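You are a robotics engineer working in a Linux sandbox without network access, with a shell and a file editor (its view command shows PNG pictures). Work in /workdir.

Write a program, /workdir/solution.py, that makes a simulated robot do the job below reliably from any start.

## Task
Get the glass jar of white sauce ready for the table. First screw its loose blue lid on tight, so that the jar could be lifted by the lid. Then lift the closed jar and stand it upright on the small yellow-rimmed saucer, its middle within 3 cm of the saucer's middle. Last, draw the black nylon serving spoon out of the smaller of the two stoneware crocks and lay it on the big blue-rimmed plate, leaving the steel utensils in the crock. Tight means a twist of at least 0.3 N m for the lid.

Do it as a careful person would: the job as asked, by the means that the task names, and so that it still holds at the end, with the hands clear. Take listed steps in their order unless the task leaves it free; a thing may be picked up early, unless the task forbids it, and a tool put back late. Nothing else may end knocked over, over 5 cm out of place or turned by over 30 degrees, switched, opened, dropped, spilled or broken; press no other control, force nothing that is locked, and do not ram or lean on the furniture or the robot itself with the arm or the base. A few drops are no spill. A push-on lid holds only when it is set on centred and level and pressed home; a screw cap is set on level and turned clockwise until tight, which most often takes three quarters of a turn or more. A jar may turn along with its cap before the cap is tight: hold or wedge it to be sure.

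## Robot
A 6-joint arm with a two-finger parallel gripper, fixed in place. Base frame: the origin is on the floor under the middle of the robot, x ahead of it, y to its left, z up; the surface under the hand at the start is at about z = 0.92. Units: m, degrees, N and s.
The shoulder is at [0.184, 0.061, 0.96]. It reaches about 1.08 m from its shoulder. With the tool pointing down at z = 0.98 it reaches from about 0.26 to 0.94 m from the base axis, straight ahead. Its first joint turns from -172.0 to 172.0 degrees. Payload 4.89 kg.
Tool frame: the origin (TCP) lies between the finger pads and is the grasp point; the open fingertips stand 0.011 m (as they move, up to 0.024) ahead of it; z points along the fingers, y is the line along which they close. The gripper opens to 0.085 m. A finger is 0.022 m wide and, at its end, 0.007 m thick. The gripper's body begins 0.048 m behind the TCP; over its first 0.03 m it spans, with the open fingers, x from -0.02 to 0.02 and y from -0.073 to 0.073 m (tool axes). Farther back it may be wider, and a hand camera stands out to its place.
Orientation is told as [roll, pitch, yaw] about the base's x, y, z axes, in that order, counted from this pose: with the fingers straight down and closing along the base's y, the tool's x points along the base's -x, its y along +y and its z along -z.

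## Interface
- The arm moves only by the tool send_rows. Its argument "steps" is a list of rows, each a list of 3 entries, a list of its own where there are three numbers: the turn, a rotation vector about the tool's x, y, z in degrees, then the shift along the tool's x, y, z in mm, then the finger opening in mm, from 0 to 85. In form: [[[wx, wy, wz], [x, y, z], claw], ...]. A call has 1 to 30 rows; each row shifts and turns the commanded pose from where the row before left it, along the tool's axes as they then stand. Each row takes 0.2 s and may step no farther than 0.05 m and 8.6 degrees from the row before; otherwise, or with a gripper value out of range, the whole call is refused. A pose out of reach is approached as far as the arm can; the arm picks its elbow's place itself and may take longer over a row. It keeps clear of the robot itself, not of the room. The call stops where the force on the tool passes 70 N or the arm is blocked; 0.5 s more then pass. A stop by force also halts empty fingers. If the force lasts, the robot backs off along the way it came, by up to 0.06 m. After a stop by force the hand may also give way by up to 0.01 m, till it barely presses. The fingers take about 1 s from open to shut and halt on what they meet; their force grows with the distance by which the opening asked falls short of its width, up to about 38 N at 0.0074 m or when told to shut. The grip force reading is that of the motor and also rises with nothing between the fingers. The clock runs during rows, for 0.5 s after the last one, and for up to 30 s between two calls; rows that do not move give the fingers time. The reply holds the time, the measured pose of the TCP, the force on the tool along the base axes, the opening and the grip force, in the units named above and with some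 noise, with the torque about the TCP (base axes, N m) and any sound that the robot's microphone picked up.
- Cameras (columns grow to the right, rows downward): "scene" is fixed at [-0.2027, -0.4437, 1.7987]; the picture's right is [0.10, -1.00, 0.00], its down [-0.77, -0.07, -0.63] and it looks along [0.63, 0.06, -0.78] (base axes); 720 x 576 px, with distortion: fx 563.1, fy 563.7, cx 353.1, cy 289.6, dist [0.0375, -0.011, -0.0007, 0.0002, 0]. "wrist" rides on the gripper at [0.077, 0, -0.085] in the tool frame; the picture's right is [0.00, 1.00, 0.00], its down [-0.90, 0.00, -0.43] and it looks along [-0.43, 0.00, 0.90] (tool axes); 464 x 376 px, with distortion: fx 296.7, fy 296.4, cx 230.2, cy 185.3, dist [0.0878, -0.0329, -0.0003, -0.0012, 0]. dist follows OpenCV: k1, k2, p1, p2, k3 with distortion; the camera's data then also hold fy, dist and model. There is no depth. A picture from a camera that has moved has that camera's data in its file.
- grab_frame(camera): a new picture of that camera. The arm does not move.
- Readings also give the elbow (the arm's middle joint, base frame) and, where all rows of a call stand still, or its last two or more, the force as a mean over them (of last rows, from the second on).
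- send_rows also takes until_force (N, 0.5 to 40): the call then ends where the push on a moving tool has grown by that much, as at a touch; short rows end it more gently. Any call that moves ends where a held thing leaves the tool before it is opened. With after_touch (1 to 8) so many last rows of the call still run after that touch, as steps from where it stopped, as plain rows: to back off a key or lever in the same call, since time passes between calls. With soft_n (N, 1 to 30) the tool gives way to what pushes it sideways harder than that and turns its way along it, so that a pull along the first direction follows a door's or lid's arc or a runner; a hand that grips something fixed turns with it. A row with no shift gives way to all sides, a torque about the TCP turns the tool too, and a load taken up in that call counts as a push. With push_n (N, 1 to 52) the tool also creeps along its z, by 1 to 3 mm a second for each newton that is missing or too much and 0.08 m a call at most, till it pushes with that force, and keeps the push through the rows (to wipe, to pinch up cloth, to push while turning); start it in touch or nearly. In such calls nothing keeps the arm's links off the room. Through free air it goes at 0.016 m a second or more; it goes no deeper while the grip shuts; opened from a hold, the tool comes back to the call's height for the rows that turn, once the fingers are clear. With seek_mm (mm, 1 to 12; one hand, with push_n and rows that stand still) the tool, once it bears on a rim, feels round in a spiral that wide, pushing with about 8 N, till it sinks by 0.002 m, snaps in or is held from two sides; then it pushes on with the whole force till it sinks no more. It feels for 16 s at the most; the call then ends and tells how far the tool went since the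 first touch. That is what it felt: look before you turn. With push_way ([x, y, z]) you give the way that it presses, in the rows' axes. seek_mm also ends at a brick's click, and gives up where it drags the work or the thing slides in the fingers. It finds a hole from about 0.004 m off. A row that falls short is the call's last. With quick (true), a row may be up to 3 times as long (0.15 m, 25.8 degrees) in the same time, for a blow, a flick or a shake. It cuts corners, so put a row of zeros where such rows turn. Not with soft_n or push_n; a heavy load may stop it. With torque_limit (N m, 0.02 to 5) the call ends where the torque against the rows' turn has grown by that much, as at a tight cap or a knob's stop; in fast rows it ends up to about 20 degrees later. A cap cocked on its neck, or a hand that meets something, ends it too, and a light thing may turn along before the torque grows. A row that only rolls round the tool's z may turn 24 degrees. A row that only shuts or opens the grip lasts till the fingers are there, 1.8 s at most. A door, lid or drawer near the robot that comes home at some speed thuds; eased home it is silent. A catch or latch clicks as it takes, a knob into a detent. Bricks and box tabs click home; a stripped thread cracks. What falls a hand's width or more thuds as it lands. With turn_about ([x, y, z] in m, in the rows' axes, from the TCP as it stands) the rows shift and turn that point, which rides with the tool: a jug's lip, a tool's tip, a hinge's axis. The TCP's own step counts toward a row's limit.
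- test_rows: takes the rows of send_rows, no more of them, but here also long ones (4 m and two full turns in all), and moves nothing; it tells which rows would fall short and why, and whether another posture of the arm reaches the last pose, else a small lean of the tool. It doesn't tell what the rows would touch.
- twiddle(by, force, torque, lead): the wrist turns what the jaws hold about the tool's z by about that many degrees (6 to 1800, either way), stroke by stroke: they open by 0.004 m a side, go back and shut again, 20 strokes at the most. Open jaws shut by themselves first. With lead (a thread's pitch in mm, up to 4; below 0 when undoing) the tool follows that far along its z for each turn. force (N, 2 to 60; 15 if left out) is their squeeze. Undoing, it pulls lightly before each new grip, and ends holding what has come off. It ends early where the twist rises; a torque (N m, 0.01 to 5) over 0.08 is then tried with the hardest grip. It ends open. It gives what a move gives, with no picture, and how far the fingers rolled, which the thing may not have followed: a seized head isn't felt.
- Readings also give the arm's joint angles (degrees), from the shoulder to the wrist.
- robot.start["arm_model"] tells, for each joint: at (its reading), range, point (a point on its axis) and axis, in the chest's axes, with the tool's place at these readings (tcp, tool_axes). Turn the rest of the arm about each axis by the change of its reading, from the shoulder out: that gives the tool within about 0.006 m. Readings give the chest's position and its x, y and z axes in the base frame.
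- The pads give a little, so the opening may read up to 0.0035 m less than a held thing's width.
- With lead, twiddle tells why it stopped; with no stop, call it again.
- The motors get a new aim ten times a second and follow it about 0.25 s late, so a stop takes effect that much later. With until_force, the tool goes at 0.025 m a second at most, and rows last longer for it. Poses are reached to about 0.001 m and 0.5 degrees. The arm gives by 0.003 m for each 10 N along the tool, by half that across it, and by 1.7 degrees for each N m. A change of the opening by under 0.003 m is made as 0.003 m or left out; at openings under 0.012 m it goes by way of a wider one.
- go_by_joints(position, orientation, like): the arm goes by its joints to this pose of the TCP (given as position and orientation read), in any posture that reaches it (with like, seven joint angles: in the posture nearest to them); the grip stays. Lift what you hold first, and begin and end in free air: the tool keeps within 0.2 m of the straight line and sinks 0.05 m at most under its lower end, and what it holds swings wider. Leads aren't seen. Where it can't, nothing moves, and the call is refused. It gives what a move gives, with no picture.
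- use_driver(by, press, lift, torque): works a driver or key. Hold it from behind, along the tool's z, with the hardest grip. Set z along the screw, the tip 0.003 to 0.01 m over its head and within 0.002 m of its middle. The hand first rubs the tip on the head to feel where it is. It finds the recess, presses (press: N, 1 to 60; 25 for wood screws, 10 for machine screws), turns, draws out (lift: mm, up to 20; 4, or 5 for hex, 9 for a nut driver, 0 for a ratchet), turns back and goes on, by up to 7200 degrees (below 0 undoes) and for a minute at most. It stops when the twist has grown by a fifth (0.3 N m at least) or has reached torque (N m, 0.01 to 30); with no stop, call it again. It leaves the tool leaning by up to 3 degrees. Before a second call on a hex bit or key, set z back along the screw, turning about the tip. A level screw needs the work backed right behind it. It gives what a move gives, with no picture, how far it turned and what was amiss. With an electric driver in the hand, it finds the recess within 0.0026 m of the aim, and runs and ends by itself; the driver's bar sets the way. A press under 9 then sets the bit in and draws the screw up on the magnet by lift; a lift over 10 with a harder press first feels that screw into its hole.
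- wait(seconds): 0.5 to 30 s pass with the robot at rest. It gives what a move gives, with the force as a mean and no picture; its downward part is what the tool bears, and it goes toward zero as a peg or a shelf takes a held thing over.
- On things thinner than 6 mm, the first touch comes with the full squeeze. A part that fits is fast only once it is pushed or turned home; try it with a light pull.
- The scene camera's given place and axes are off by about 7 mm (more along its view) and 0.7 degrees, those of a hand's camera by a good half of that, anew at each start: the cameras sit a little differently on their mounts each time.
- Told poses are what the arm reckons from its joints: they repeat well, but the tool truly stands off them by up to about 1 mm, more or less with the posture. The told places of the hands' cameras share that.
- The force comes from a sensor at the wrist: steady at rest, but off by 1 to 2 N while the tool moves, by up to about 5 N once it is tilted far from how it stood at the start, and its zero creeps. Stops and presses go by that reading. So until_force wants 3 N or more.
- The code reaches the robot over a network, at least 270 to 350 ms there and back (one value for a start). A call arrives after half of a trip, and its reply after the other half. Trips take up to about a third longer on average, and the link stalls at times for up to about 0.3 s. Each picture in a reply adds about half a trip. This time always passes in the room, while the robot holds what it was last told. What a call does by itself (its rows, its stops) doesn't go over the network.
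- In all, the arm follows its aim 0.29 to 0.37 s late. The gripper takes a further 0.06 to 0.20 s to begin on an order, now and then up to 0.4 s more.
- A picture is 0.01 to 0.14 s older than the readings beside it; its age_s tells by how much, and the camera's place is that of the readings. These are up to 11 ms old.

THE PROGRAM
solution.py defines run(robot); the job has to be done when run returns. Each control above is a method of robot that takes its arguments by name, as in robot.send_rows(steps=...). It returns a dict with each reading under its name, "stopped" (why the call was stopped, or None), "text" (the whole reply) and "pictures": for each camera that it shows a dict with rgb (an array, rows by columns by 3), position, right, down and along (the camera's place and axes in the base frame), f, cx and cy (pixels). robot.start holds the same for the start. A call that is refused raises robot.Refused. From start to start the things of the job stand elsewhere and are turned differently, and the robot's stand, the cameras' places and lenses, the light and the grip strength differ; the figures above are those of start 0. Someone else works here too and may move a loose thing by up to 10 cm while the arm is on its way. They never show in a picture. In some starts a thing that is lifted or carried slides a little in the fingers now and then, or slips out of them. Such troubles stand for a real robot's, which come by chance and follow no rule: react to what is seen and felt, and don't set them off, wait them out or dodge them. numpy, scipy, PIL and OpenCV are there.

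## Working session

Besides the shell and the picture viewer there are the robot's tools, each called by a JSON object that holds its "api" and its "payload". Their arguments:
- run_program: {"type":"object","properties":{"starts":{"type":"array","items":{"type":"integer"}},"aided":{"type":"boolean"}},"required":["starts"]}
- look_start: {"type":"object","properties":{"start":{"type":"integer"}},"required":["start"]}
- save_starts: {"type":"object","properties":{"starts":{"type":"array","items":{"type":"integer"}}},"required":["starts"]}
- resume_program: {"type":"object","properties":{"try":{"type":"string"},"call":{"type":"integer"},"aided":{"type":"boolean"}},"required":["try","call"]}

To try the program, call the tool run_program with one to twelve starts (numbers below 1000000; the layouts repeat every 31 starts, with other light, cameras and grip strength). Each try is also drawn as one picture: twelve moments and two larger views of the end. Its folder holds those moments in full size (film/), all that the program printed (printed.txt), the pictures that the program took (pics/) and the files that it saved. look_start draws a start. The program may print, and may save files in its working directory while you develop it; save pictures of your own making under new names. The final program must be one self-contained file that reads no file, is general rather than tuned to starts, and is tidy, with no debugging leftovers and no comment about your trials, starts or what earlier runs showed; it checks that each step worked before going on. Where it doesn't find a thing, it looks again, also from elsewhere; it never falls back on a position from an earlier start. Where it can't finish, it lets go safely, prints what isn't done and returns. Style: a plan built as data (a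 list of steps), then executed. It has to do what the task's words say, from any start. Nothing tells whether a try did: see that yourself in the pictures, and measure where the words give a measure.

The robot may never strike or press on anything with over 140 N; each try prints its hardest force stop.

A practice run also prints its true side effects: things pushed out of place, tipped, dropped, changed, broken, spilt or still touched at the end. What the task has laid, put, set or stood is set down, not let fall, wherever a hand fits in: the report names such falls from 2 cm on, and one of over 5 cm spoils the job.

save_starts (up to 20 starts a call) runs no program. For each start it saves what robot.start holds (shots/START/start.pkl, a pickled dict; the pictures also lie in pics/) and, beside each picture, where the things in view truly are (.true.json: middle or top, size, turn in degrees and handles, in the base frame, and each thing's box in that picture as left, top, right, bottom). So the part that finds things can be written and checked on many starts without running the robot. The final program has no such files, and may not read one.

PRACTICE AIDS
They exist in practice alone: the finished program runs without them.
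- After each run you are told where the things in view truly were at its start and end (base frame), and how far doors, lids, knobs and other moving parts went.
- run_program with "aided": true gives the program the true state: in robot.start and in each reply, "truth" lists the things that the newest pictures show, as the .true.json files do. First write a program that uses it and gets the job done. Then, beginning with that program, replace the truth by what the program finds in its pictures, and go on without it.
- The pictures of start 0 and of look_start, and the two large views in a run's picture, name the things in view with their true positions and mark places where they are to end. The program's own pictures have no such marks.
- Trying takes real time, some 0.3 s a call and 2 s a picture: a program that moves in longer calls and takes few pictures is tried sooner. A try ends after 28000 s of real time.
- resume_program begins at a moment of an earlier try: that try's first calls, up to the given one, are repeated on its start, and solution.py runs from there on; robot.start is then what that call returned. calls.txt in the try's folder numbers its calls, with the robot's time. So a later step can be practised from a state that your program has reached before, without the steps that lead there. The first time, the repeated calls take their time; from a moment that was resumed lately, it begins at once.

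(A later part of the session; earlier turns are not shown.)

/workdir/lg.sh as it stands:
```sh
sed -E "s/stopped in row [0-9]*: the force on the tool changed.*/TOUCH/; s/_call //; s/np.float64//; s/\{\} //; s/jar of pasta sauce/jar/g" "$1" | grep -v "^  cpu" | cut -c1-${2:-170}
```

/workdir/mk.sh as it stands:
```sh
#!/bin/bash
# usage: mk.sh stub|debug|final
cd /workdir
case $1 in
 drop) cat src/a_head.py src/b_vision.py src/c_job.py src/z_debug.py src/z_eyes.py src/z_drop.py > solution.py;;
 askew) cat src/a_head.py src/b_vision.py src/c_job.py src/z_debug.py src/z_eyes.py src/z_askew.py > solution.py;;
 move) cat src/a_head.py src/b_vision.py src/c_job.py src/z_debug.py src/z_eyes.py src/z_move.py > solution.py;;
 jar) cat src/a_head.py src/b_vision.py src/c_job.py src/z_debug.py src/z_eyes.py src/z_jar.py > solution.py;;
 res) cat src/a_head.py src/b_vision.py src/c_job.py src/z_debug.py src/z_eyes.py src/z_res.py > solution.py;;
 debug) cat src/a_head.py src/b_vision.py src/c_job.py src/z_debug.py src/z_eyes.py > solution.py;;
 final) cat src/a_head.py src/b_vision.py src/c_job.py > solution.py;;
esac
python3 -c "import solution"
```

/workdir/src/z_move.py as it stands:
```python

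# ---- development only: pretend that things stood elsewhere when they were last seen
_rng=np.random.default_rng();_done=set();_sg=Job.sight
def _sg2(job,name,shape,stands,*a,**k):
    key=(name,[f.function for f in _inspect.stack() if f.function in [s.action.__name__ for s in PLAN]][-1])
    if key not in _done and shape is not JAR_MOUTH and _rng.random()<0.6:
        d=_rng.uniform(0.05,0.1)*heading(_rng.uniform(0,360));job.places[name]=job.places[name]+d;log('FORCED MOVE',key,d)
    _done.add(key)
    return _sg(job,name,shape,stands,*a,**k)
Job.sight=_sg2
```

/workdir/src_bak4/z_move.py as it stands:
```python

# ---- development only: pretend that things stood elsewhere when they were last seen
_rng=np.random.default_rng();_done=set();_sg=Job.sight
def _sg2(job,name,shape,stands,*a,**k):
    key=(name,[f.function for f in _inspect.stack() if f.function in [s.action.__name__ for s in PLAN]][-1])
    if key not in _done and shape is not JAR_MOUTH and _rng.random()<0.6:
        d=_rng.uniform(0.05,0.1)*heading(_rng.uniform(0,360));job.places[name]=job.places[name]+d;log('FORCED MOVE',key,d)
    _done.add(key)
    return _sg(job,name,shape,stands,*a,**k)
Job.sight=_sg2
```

{"api": "run_program", "payload": {"starts": [330,331,332,333,334,335,336,337,338,339,340,341]}}

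```text
start 330: the program ran to its end; ended at 332 s after 193 calls; force stops 0; side effects: none; picture: runs/045_start330/film.png
truly, at the start (base frame, m): jar of pasta sauce middle [0.21, -0.48, 0.999], turned -37.0 degrees; saucer middle [0.327, -0.773, 0.929], turned -67.0 degrees; serving spoon middle [0.649, -0.732, 1.077], turned -130.0 degrees; dinner plate middle [0.474, -0.293, 0.932], turned 134.0 degrees
truly, at the end (base frame, m): jar of pasta sauce middle [0.328, -0.774, 1.006], turned -60.0 degrees; saucer middle [0.327, -0.773, 0.929], turned -67.0 degrees; serving spoon middle [0.442, -0.279, 0.947], turned -38.0 degrees; dinner plate middle [0.474, -0.293, 0.932], turned 134.0 degrees; slotted turner middle [0.635, -0.681, 1.074], turned 113.0 degrees; spatula middle [0.82, -0.555, 1.069], turned 29.0 degrees; slotted turner middle [0.777, -0.615, 1.092], turned -151.0 degrees; serving spoon middle [0.682, -0.689, 1.064], turned 0.0 degrees; big stoneware crock middle [0.805, -0.586, 1.023], turned 135.0 degrees; small stoneware crock middle [0.659, -0.702, 1.016], turned 135.0 degrees
lift the jar: the held thing slipped out of the fingers
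Done: the closed jar stands on the saucer and the black spoon lies on the plate.

start 331: the program ran to its end; ended at 301 s after 199 calls; force stops 0; side effects: none; picture: runs/045_start331/film.png
truly, at the start (base frame, m): jar of pasta sauce middle [0.393, -0.39, 0.999], turned -175.0 degrees; saucer middle [0.11, -0.593, 0.929], turned 174.0 degrees; serving spoon middle [0.649, -0.59, 1.077], turned -130.0 degrees; dinner plate middle [0.585, -0.216, 0.932], turned 40.0 degrees
truly, at the end (base frame, m): jar of pasta sauce middle [0.111, -0.593, 1.006], turned 136.0 degrees; saucer middle [0.11, -0.593, 0.929], turned 174.0 degrees; serving spoon middle [0.559, -0.203, 0.948], turned -5.0 degrees; dinner plate middle [0.586, -0.216, 0.932], turned 40.0 degrees; spatula middle [0.82, -0.413, 1.069], turned 29.0 degrees; slotted turner middle [0.779, -0.477, 1.092], turned -149.0 degrees; big stoneware crock middle [0.805, -0.444, 1.023], turned 135.0 degrees; slotted turner middle [0.635, -0.541, 1.073], turned 117.0 degrees; serving spoon middle [0.683, -0.549, 1.064], turned -1.0 degrees; small stoneware crock middle [0.659, -0.56, 1.016], turned 135.0 degrees; poppy mug middle [0.789, -0.485, 1.473], turned -133.0 degrees; coral pattern mug middle [0.899, -0.376, 1.473], turned -134.0 degrees
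truly, parts that move: hot tap turns from 0 (shut) to 80 (open) degrees: 0 at the start, 0 to 0 on the way, 0 at the end; tap spout turns from -45 (shut) to 45 (open) degrees: 0 at the start, 0 to 0 on the way, 0 at the end; blind cord pull turns from -1 (shut) to 40 (open) degrees: 0 at the start, 0 to 0 on the way, 0 at the end
Done: the closed jar stands on the saucer and the black spoon lies on the plate.

start 332: the program ran to its end; ended at 318 s after 214 calls; force stops 0; side effects: none; picture: runs/045_start332/film.png
truly, at the start (base frame, m): jar of pasta sauce middle [0.362, -0.458, 0.999], turned -22.0 degrees; saucer middle [0.206, -0.713, 0.929], turned 38.0 degrees; serving spoon middle [0.579, -0.661, 1.077], turned -130.0 degrees; dinner plate middle [0.449, -0.22, 0.932], turned 62.0 degrees
truly, at the end (base frame, m): jar of pasta sauce middle [0.205, -0.713, 1.006], turned -57.0 degrees; saucer middle [0.206, -0.713, 0.929], turned 38.0 degrees; serving spoon middle [0.416, -0.191, 0.946], turned -29.0 degrees; dinner plate middle [0.449, -0.22, 0.932], turned 62.0 degrees; spatula middle [0.749, -0.484, 1.069], turned 29.0 degrees; slotted turner middle [0.708, -0.547, 1.092], turned -149.0 degrees; slotted turner middle [0.564, -0.611, 1.073], turned 115.0 degrees; big stoneware crock middle [0.734, -0.515, 1.023], turned 135.0 degrees; serving spoon middle [0.612, -0.62, 1.064], turned -1.0 degrees; small stoneware crock middle [0.588, -0.631, 1.016], turned 135.0 degrees
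Done: the closed jar stands on the saucer and the black spoon lies on the plate.

start 333: the program ran to its end; ended at 308 s after 172 calls; force stops 0; side effects: none; picture: runs/045_start333/film.png
truly, at the start (base frame, m): jar of pasta sauce middle [0.392, -0.557, 0.999], turned 15.0 degrees; saucer middle [0.166, -0.749, 0.929], turned 49.0 degrees; serving spoon middle [0.649, -0.661, 1.077], turned -130.0 degrees; dinner plate middle [0.549, -0.286, 0.932], turned 155.0 degrees
truly, at the end (base frame, m): jar of pasta sauce middle [0.167, -0.748, 1.006], turned -22.0 degrees; saucer middle [0.166, -0.749, 0.929], turned 49.0 degrees; serving spoon middle [0.517, -0.248, 0.948], turned -30.0 degrees; dinner plate middle [0.549, -0.286, 0.932], turned 155.0 degrees; spatula middle [0.82, -0.484, 1.069], turned 29.0 degrees; slotted turner middle [0.779, -0.547, 1.092], turned -149.0 degrees; slotted turner middle [0.635, -0.611, 1.073], turned 116.0 degrees; serving spoon middle [0.683, -0.62, 1.064], turned -1.0 degrees; big stoneware crock middle [0.805, -0.515, 1.023], turned 135.0 degrees; small stoneware crock middle [0.659, -0.631, 1.016], turned 135.0 degrees
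truly, parts that move: sink-side top drawer slides from 0 (shut) to 420 (open) mm: 0 at the start, 0 to 0 on the way, 0 at the end; blind cord pull turns from -1 (shut) to 40 (open) degrees: 0 at the start, 0 to 0 on the way, 0 at the end
Done: the closed jar stands on the saucer and the black spoon lies on the plate.

start 334: the program ran to its end; ended at 288 s after 184 calls; force stops 0; side effects: none; picture: runs/045_start334/film.png
truly, at the start (base frame, m): jar of pasta sauce middle [0.477, -0.432, 0.999], turned 163.0 degrees; saucer middle [0.249, -0.547, 0.929], turned -43.0 degrees; serving spoon middle [0.685, -0.626, 1.077], turned -130.0 degrees; dinner plate middle [0.585, -0.196, 0.932], turned -97.0 degrees; lid middle [0.279, -0.358, 0.927], turned 135.0 degrees
truly, at the end (base frame, m): jar of pasta sauce middle [0.248, -0.55, 1.006], turned 126.0 degrees; saucer middle [0.249, -0.547, 0.929], turned -43.0 degrees; serving spoon middle [0.556, -0.183, 0.948], turned -25.0 degrees; dinner plate middle [0.585, -0.196, 0.932], turned -98.0 degrees; spatula middle [0.855, -0.449, 1.069], turned 29.0 degrees; slotted turner middle [0.814, -0.511, 1.092], turned -150.0 degrees; big stoneware crock middle [0.84, -0.479, 1.023], turned 135.0 degrees; serving spoon middle [0.718, -0.584, 1.064], turned -1.0 degrees; small stoneware crock middle [0.694, -0.595, 1.016], turned 135.0 degrees
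truly, parts that move: sink-side top drawer slides from 0 (shut) to 420 (open) mm: 0 at the start, 0 to 0 on the way, 0 at the end
Done: the closed jar stands on the saucer and the black spoon lies on the plate.

start 335: the program ran to its end; ended at 308 s after 181 calls; force stops 0; side effects: none; picture: runs/045_start335/film.png
truly, at the start (base frame, m): jar of pasta sauce middle [0.214, -0.515, 0.999], turned -144.0 degrees; saucer middle [0.309, -0.759, 0.929], turned 50.0 degrees; serving spoon middle [0.649, -0.661, 1.077], turned -130.0 degrees; dinner plate middle [0.464, -0.3, 0.932], turned -10.0 degrees
truly, at the end (base frame, m): jar of pasta sauce middle [0.309, -0.76, 1.006], turned -156.0 degrees; saucer middle [0.309, -0.759, 0.929], turned 50.0 degrees; serving spoon middle [0.441, -0.27, 0.948], turned -45.0 degrees; dinner plate middle [0.464, -0.3, 0.932], turned -10.0 degrees; slotted turner middle [0.636, -0.611, 1.073], turned 116.0 degrees; serving spoon middle [0.682, -0.619, 1.064], turned 0.0 degrees; slotted turner middle [0.778, -0.546, 1.092], turned -150.0 degrees; small stoneware crock middle [0.659, -0.631, 1.016], turned 135.0 degrees; spatula middle [0.82, -0.484, 1.07], turned 29.0 degrees; big stoneware crock middle [0.805, -0.515, 1.023], turned 135.0 degrees
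truly, parts that move: sink-side top drawer slides from 0 (shut) to 420 (open) mm: 0 at the start, 0 to 0 on the way, 0 at the end; blind cord pull turns from -1 (shut) to 40 (open) degrees: 0 at the start, 0 to 0 on the way, 0 at the end
Done: the closed jar stands on the saucer and the black spoon lies on the plate.

start 336: the program ran to its end; ended at 364 s after 203 calls; force stops 0; side effects: none; picture: runs/045_start336/film.png
truly, at the start (base frame, m): jar of pasta sauce middle [0.279, -0.419, 0.999], turned -116.0 degrees; saucer middle [0.269, -0.803, 0.929], turned -146.0 degrees; serving spoon middle [0.579, -0.661, 1.077], turned -130.0 degrees; dinner plate middle [0.427, -0.198, 0.932], turned -54.0 degrees; lid middle [0.195, -0.371, 0.927], turned 135.0 degrees
truly, at the end (base frame, m): jar of pasta sauce middle [0.269, -0.804, 1.006], turned -142.0 degrees; saucer middle [0.269, -0.803, 0.929], turned -146.0 degrees; serving spoon middle [0.398, -0.179, 0.948], turned -26.0 degrees; dinner plate middle [0.427, -0.198, 0.932], turned -54.0 degrees; spatula middle [0.749, -0.484, 1.07], turned 29.0 degrees; slotted turner middle [0.706, -0.544, 1.092], turned -151.0 degrees; slotted turner middle [0.565, -0.611, 1.073], turned 116.0 degrees; big stoneware crock middle [0.734, -0.515, 1.023], turned 135.0 degrees; serving spoon middle [0.611, -0.618, 1.064], turned 0.0 degrees
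truly, parts that move: sink-side top drawer slides from 0 (shut) to 420 (open) mm: 0 at the start, 0 to 0 on the way, 0 at the end; blind cord pull turns from -1 (shut) to 40 (open) degrees: 0 at the start, 0 to 0 on the way, 0 at the end
stand the jar on the saucer: the held thing slipped out of the fingers
Done: the closed jar stands on the saucer and the black spoon lies on the plate.

start 337: the program ran to its end; ended at 302 s after 185 calls; force stops 0; side effects: none; picture: runs/045_start337/film.png
truly, at the start (base frame, m): jar of pasta sauce middle [0.502, -0.426, 0.999], turned -13.0 degrees; saucer middle [0.197, -0.588, 0.929], turned 175.0 degrees; serving spoon middle [0.685, -0.626, 1.077], turned -130.0 degrees; dinner plate middle [0.651, -0.155, 0.932], turned 135.0 degrees; lid middle [0.333, -0.303, 0.927], turned 135.0 degrees
truly, at the end (base frame, m): serving spoon middle [0.612, -0.138, 0.948], turned -21.0 degrees; dinner plate middle [0.651, -0.155, 0.932], turned 135.0 degrees; spatula middle [0.855, -0.449, 1.07], turned 29.0 degrees; slotted turner middle [0.813, -0.511, 1.092], turned -150.0 degrees; big stoneware crock middle [0.84, -0.479, 1.023], turned 135.0 degrees; slotted turner middle [0.671, -0.576, 1.073], turned 115.0 degrees; serving spoon middle [0.718, -0.585, 1.064], turned -1.0 degrees; coral pattern mug middle [0.935, -0.411, 1.473], turned -134.0 degrees; small stoneware crock middle [0.695, -0.596, 1.016], turned 134.0 degrees
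truly, parts that move: hot tap turns from 0 (shut) to 80 (open) degrees: 0 at the start, 0 to 0 on the way, 0 at the end; blind cord pull turns from -1 (shut) to 40 (open) degrees: 0 at the start, 0 to 0 on the way, 0 at the end
Done: the closed jar stands on the saucer and the black spoon lies on the plate.

start 338: the program ran to its end; ended at 135 s after 119 calls; force stops 0; side effects: none; picture: runs/045_start338/film.png
truly, at the start (base frame, m): jar of pasta sauce middle [0.566, -0.429, 0.999], turned -145.0 degrees; saucer middle [0.306, -0.661, 0.929], turned -93.0 degrees; serving spoon middle [0.579, -0.661, 1.077], turned -130.0 degrees; dinner plate middle [0.426, -0.239, 0.932], turned 120.0 degrees; lid middle [0.206, -0.359, 0.927], turned 135.0 degrees
truly, at the end (base frame, m): jar of pasta sauce middle [0.566, -0.429, 0.999], turned -145.0 degrees; saucer middle [0.306, -0.661, 0.929], turned -93.0 degrees; serving spoon middle [0.579, -0.661, 1.077], turned -130.0 degrees; dinner plate middle [0.426, -0.239, 0.932], turned 120.0 degrees; lid middle [0.207, -0.36, 0.927], turned 135.0 degrees; slotted turner middle [0.564, -0.611, 1.073], turned 117.0 degrees
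truly, parts that move: sink-side top drawer slides from 0 (shut) to 420 (open) mm: 0 at the start, 0 to 0 on the way, 0 at the end
set the lid on the jar: there is no clear way for the arm
set the lid on the jar: there is no clear way for the arm
set the lid on the jar: there is no clear way for the arm
set the lid on the jar: there is no clear way for the arm
Not done: have the lid lie top up; pick up the lid; set the lid on the jar; screw the lid tight; lift the jar; stand the jar on the saucer; check the jar on the saucer; take hold of the black spoon; draw the spoon out of the crock; have the spoon in the hand; lay the spoon on the plate; check the spoon on the plate.

start 339: the program ran to its end; ended at 317 s after 179 calls; force stops 0; side effects: none; picture: runs/045_start339/film.png
truly, at the start (base frame, m): jar of pasta sauce middle [0.293, -0.453, 0.999], turned -74.0 degrees; saucer middle [0.437, -0.734, 0.929], turned 65.0 degrees; serving spoon middle [0.685, -0.696, 1.077], turned -130.0 degrees; dinner plate middle [0.559, -0.353, 0.932], turned -120.0 degrees; lid middle [0.205, -0.502, 0.927], turned 135.0 degrees
truly, at the end (base frame, m): jar of pasta sauce middle [0.438, -0.735, 1.006], turned -90.0 degrees; saucer middle [0.437, -0.734, 0.929], turned 65.0 degrees; serving spoon middle [0.534, -0.344, 0.948], turned -21.0 degrees; dinner plate middle [0.559, -0.353, 0.932], turned -120.0 degrees; slotted turner middle [0.67, -0.646, 1.074], turned 115.0 degrees; slotted turner middle [0.814, -0.582, 1.092], turned -149.0 degrees; spatula middle [0.855, -0.519, 1.07], turned 29.0 degrees; serving spoon middle [0.718, -0.655, 1.064], turned -1.0 degrees; big stoneware crock middle [0.84, -0.55, 1.023], turned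 135.0 degrees; small stoneware crock middle [0.694, -0.666, 1.016], turned 135.0 degrees; lid middle [0.438, -0.735, 1.082], turned -148.0 degrees
truly, parts that move: sink-side top drawer slides from 0 (shut) to 420 (open) mm: 0 at the start, 0 to 0 on the way, 0 at the end
Done: the closed jar stands on the saucer and the black spoon lies on the plate.

start 340: the program ran to its end; ended at 314 s after 225 calls; force stops 0; side effects: none; picture: runs/045_start340/film.png
truly, at the start (base frame, m): jar of pasta sauce middle [0.338, -0.447, 0.999], turned 111.0 degrees; saucer middle [0.032, -0.559, 0.93], turned 49.0 degrees; serving spoon middle [0.685, -0.626, 1.077], turned -130.0 degrees; dinner plate middle [0.431, -0.218, 0.932], turned -140.0 degrees; lid middle [0.167, -0.47, 0.927], turned 135.0 degrees
truly, at the end (base frame, m): jar of pasta sauce middle [0.033, -0.561, 1.007], turned 62.0 degrees; saucer middle [0.032, -0.559, 0.93], turned 49.0 degrees; serving spoon middle [0.391, -0.195, 0.947], turned -26.0 degrees; dinner plate middle [0.431, -0.218, 0.932], turned -140.0 degrees; slotted turner middle [0.67, -0.576, 1.073], turned 116.0 degrees; serving spoon middle [0.718, -0.585, 1.064], turned -1.0 degrees; slotted turner middle [0.814, -0.512, 1.092], turned -149.0 degrees; spatula middle [0.855, -0.449, 1.069], turned 29.0 degrees; small stoneware crock middle [0.694, -0.595, 1.016], turned 135.0 degrees
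truly, parts that move: blind cord pull turns from -1 (shut) to 40 (open) degrees: 0 at the start, 0 to 0 on the way, 0 at the end
Done: the closed jar stands on the saucer and the black spoon lies on the plate.

start 341: the program ran to its end; ended at 490 s after 299 calls; force stops 0; side effects: none; picture: runs/045_start341/film.png
truly, at the start (base frame, m): jar of pasta sauce middle [0.452, -0.564, 0.999], turned 55.0 degrees; saucer middle [0.288, -0.747, 0.929], turned -70.0 degrees; serving spoon middle [0.614, -0.696, 1.077], turned -130.0 degrees; dinner plate middle [0.471, -0.221, 0.932], turned -176.0 degrees; lid middle [0.185, -0.452, 0.927], turned 135.0 degrees
truly, at the end (base frame, m): jar of pasta sauce middle [0.289, -0.746, 1.006], turned 34.0 degrees; saucer middle [0.288, -0.747, 0.929], turned -70.0 degrees; serving spoon middle [0.442, -0.208, 0.948], turned -26.0 degrees; dinner plate middle [0.471, -0.221, 0.932], turned -176.0 degrees; spatula middle [0.785, -0.519, 1.069], turned 29.0 degrees; slotted turner middle [0.741, -0.579, 1.092], turned -152.0 degrees; slotted turner middle [0.601, -0.646, 1.073], turned 116.0 degrees; big stoneware crock middle [0.769, -0.55, 1.023], turned 135.0 degrees; serving spoon middle [0.646, -0.653, 1.064], turned 0.0 degrees
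stand the jar on the saucer: the held thing slipped out of the fingers
Done: the closed jar stands on the saucer and the black spoon lies on the plate.
```

```bash
cd /workdir && ./mk.sh debug; grep -c . runs/045_start338/calls.txt; sed -n '88,119p' runs/045_start338/calls.txt | tr '\n' ';'; ls shots | head -50 | tr '\n' ' '
```

```text
119
88 68.8 s send_rows;89 69.2 s grab_frame;90 71.9 s test_rows;91 74.5 s send_rows;92 74.8 s grab_frame;93 77.4 s send_rows;94 77.8 s test_rows;95 80.2 s send_rows;96 83.0 s send_rows;97 84.2 s send_rows;98 86.4 s send_rows;99 88.0 s send_rows;100 88.3 s test_rows;101 91.1 s send_rows;102 91.4 s grab_frame;103 92.9 s send_rows;104 95.8 s send_rows;105 98.3 s send_rows;106 101.8 s send_rows;107 105.7 s send_rows;108 106.9 s send_rows;109 110.8 s send_rows;110 112.0 s send_rows;111 115.8 s send_rows;112 117.0 s send_rows;113 120.9 s send_rows;114 121.2 s test_rows;115 124.3 s send_rows;116 128.1 s send_rows;117 129.9 s send_rows;118 131.1 s send_rows;119 134.6 s send_rows;0 1 10 11 12 13 14 15 16 17 18 19 2 3 4 5 6 7 8 9 
```

{"api": "save_starts", "payload": {"starts": [338,20,21,22,23,24,25,26,27,28,29,30]}}

```text
shots/338: start.pkl, pics/000_scene.true.json, pics/000_wrist.true.json
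shots/20: start.pkl, pics/000_scene.true.json, pics/000_wrist.true.json
shots/21: start.pkl, pics/000_scene.true.json, pics/000_wrist.true.json
shots/22: start.pkl, pics/000_scene.true.json, pics/000_wrist.true.json
shots/23: start.pkl, pics/000_scene.true.json, pics/000_wrist.true.json
shots/24: start.pkl, pics/000_scene.true.json, pics/000_wrist.true.json
shots/25: start.pkl, pics/000_scene.true.json, pics/000_wrist.true.json
shots/26: start.pkl, pics/000_scene.true.json, pics/000_wrist.true.json
shots/27: start.pkl, pics/000_scene.true.json, pics/000_wrist.true.json
shots/28: start.pkl, pics/000_scene.true.json, pics/000_wrist.true.json
shots/29: start.pkl, pics/000_scene.true.json, pics/000_wrist.true.json
shots/30: start.pkl, pics/000_scene.true.json, pics/000_wrist.true.json
```

{"api": "run_program", "payload": {"starts": [338], "aided": true}}

```text
start 338: the program ran to its end; ended at 137 s after 119 calls; force stops 0; side effects: none; picture: runs/047_start338/film.png
truly, at the start (base frame, m): jar of pasta sauce middle [0.566, -0.429, 0.999], turned -145.0 degrees; saucer middle [0.306, -0.661, 0.929], turned -93.0 degrees; serving spoon middle [0.579, -0.661, 1.077], turned -130.0 degrees; dinner plate middle [0.426, -0.239, 0.932], turned 120.0 degrees; lid middle [0.206, -0.359, 0.927], turned 135.0 degrees
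truly, at the end (base frame, m): jar of pasta sauce middle [0.566, -0.429, 0.999], turned -145.0 degrees; saucer middle [0.306, -0.661, 0.929], turned -93.0 degrees; serving spoon middle [0.579, -0.661, 1.077], turned -130.0 degrees; dinner plate middle [0.426, -0.239, 0.932], turned 120.0 degrees; lid middle [0.207, -0.36, 0.927], turned 135.0 degrees; slotted turner middle [0.564, -0.611, 1.073], turned 117.0 degrees
truly, parts that move: sink-side top drawer slides from 0 (shut) to 420 (open) mm: 0 at the start, 0 to 0 on the way, 0 at the end
set the lid on the jar: there is no clear way for the arm
set the lid on the jar: there is no clear way for the arm
set the lid on the jar: there is no clear way for the arm
set the lid on the jar: there is no clear way for the arm
Not done: have the lid lie top up; pick up the lid; set the lid on the jar; screw the lid tight; lift the jar; stand the jar on the saucer; check the jar on the saucer; take hold of the black spoon; draw the spoon out of the crock; have the spoon in the hand; lay the spoon on the plate; check the spoon on the plate.
```

```bash
cd /workdir && ls && wc -l src/*.py && ./lg.sh runs/047_start338/log.txt | tail -60
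```

```text
aided.py
data.py
ed.py
final_v1.py
final_v2.py
geo.py
lg.sh
lib0.py
lying.pkl
mk.sh
mlook.py
mont.py
mounts.pkl
off.py
pics
ref.pkl
rep.py
runs
shots
slips.py
solution.py
sq.sh
src
src_bak1
src_bak2
src_bak3
src_bak4
start0
t1.py
t10.py
t11.py
t12.py
t13.py
t14.py
t15.py
t16.py
t17.py
t18.py
t19.py
t2.py
t20.py
t21.py
t22.py
t23.py
t24.py
t25.py
t26.py
t27.py
t3.py
t30.py
t31.py
t32.py
t33.py
t34.py
t4.py
t40.py
t41.py
t42.py
t43.py
t44.py
t5.py
t6.py
t7.py
t8.py
t9.py
tab.py
v
vis.py
  360 src/a_head.py
   53 src/b_stub.py
  392 src/b_vision.py
  781 src/c_job.py
   12 src/z_askew.py
   46 src/z_debug.py
   17 src/z_drop.py
   57 src/z_eyes.py
   11 src/z_jar.py
   10 src/z_move.py
    9 src/z_res.py
 1748 total
  look ['sight', 'sight_from_above', 'calibrate_camera']
      locate LID 0.80 [ 0.214  -0.3578] err [8.  1.2]
    18 t 54.0 p [0.2575, -0.3451, 1.1743] F [0.3, -1.0, 0.1] Tz 0.0 w 0.0852 0.0 j7 -120.3
    approach option 0 of 18 cpu 0.0
  look ['calibrate_camera', 'g', 'run']
    30 t 61.8 p [0.1606, -0.3818, 1.1312] F [0.5, -0.2, 0.2] Tz 0.02 w 0.0852 0.1 j7 73.1
    1 t 63.0 p [0.1607, -0.3818, 1.1312] F [0.5, 0.1, 0.0] Tz 0.01 w 0.0852 0.1 j7 73.0
    approach option 0 of 18 cpu 0.0
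  look ['calibrate_camera', 'g', 'run']
    21 t 69.2 p [0.2147, -0.3581, 0.9699] F [0.2, -0.1, 0.4] Tz 0.01 w 0.0852 0.1 j7 -20.0
    approach option 0 of 18 cpu 0.0
  look ['calibrate_camera', 'g', 'run']
      locate LID 0.80 [ 0.2129 -0.359 ] err [ 6.9 -0. ]
      locate LID 0.80 [ 0.2022 -0.3532] err [-3.8  5.8]
      locate LID 0.80 [ 0.209  -0.3619] err [ 3.  -2.9]
      locate LID 0.72 [ 0.2108 -0.3583] err [4.8 0.7]
      mount [-5.9 -0.5 11.6] [ 0.31  0.02 -0.07] err [ 1.4 -0.7]
      crocks [0.73 0.47] {'crock': [0.589, -0.629], 'big crock': [0.734, -0.513]}
STEP have the lid lie top up
    8 t 74.9 p [0.2321, -0.4155, 1.1628] F [0.0, 0.4, 0.8] Tz 0.02 w 0.0852 0.1 j7 -16.2
    approach option 0 of 54 cpu 0.0
  look ['sight', 'sight_from_above', 'have_lid_top_up']
      locate LID 0.80 [ 0.2073 -0.3597] err [ 1.3 -0.7]
    1 t 77.8 p [0.2321, -0.4158, 1.1627] F [0.0, 0.1, 0.5] Tz 0.03 w 0.0048 0.0 j7 -16.3
    7 t 80.6 p [0.2079, -0.3594, 0.9722] F [0.0, -0.3, 0.5] Tz 0.02 w 0.0048 0.0 j7 -19.9
    approach option 0 of 18 cpu 0.0
    {'until_force': 3} 12 t 83.5 p [0.208, -0.3595, 0.9586] F [-0.3, 1.1, 3.5] Tz 0.02 w 0.0048 0.2 j7 -19.9 TOUCH
    1 t 84.6 p [0.2078, -0.3597, 0.977] F [-0.1, 0.6, -0.2] Tz -0.01 w 0.0048 0.2 j7 -19.9
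    1 t 86.8 p [0.2078, -0.3597, 0.9773] F [0.6, 0.3, 0.1] Tz -0.01 w 0.0848 0.2 j7 -19.9
STEP pick up the lid
    1 t 88.2 p [0.2078, -0.3597, 0.9773] F [0.2, 0.4, 0.0] Tz -0.01 w 0.076 0.0 j7 -19.9
    9 t 91.2 p [0.2077, -0.3598, 0.9797] F [0.3, -0.4, 1.1] Tz 0.02 w 0.076 0.1 j7 -20.0
    approach option 0 of 18 cpu 0.0
  look ['sight', 'take_lid', 'pick_up_lid']
      locate LID 0.81 [ 0.2075 -0.3596] err [ 0.5 -0.6]
    1 t 92.9 p [0.2076, -0.3596, 0.9692] F [0.2, -0.3, 0.7] Tz 0.02 w 0.076 0.1 j7 -20.0
    {'until_force': 5} 10 t 95.9 p [0.2077, -0.36, 0.9408] F [0.3, -0.1, 0.7] Tz 0.04 w 0.076 0.0 j7 -19.9
    1 t 98.1 p [0.2077, -0.36, 0.9408] F [0.2, 0.5, 1.0] Tz 0.04 w 0.06 39.9 j7 -19.9
    13 t 101.7 p [0.2073, -0.3601, 1.1307] F [-0.1, 0.0, 0.6] Tz 0.0 w 0.06 40.4 j7 -20.0
STEP set the lid on the jar
SETBACK NoWay('there is no clear way for the arm')
    1 t 106.1 p [0.2073, -0.36, 1.1304] F [0.1, -0.1, 0.6] Tz 0.0 w 0.06 40.4 j7 -20.0
    1 t 107.3 p [0.2073, -0.36, 1.1304] F [0.0, 0.2, 0.4] Tz 0.0 w 0.06 40.4 j7 -20.0
STEP set the lid on the jar
SETBACK NoWay('there is no clear way for the arm')
    1 t 111.5 p [0.2073, -0.36, 1.1304] F [0.2, 0.1, 0.5] Tz 0.0 w 0.06 40.6 j7 -20.0
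    1 t 112.6 p [0.2073, -0.36, 1.1304] F [-0.1, -0.1, 0.4] Tz 0.0 w 0.06 39.8 j7 -20.0
STEP set the lid on the jar
SETBACK NoWay('there is no clear way for the arm')
    1 t 117.0 p [0.2073, -0.36, 1.1304] F [-0.2, -0.1, 0.3] Tz 0.0 w 0.06 40.3 j7 -20.0
    1 t 118.2 p [0.2073, -0.36, 1.1304] F [-0.2, 0.0, 0.3] Tz 0.0 w 0.06 40.1 j7 -20.0
STEP set the lid on the jar
SETBACK NoWay('there is no clear way for the arm')
    1 t 122.6 p [0.2073, -0.36, 1.1304] F [0.1, 0.3, 0.2] Tz 0.0 w 0.06 39.8 j7 -20.0
    10 t 125.8 p [0.2075, -0.3605, 0.9796] F [0.1, -0.3, 0.7] Tz 0.03 w 0.06 39.8 j7 -20.0
    approach option 0 of 1 cpu 0.0
    {'until_force': 5} 20 t 129.8 p [0.2077, -0.3608, 0.9405] F [0.3, 0.0, 1.0] Tz 0.02 w 0.06 40.1 j7 -19.9 TOUCH
    1 t 131.8 p [0.2077, -0.3607, 0.9406] F [0.1, 0.2, 0.6] Tz 0.02 w 0.0848 0.1 j7 -20.0
    1 t 132.9 p [0.2077, -0.3607, 0.9406] F [-0.2, 0.1, 1.0] Tz 0.02 w 0.0848 0.1 j7 -20.0
    13 t 136.5 p [0.2074, -0.3606, 1.1305] F [0.2, -0.4, -0.4] Tz 0.01 w 0.0848 0.1 j7 -20.0
```

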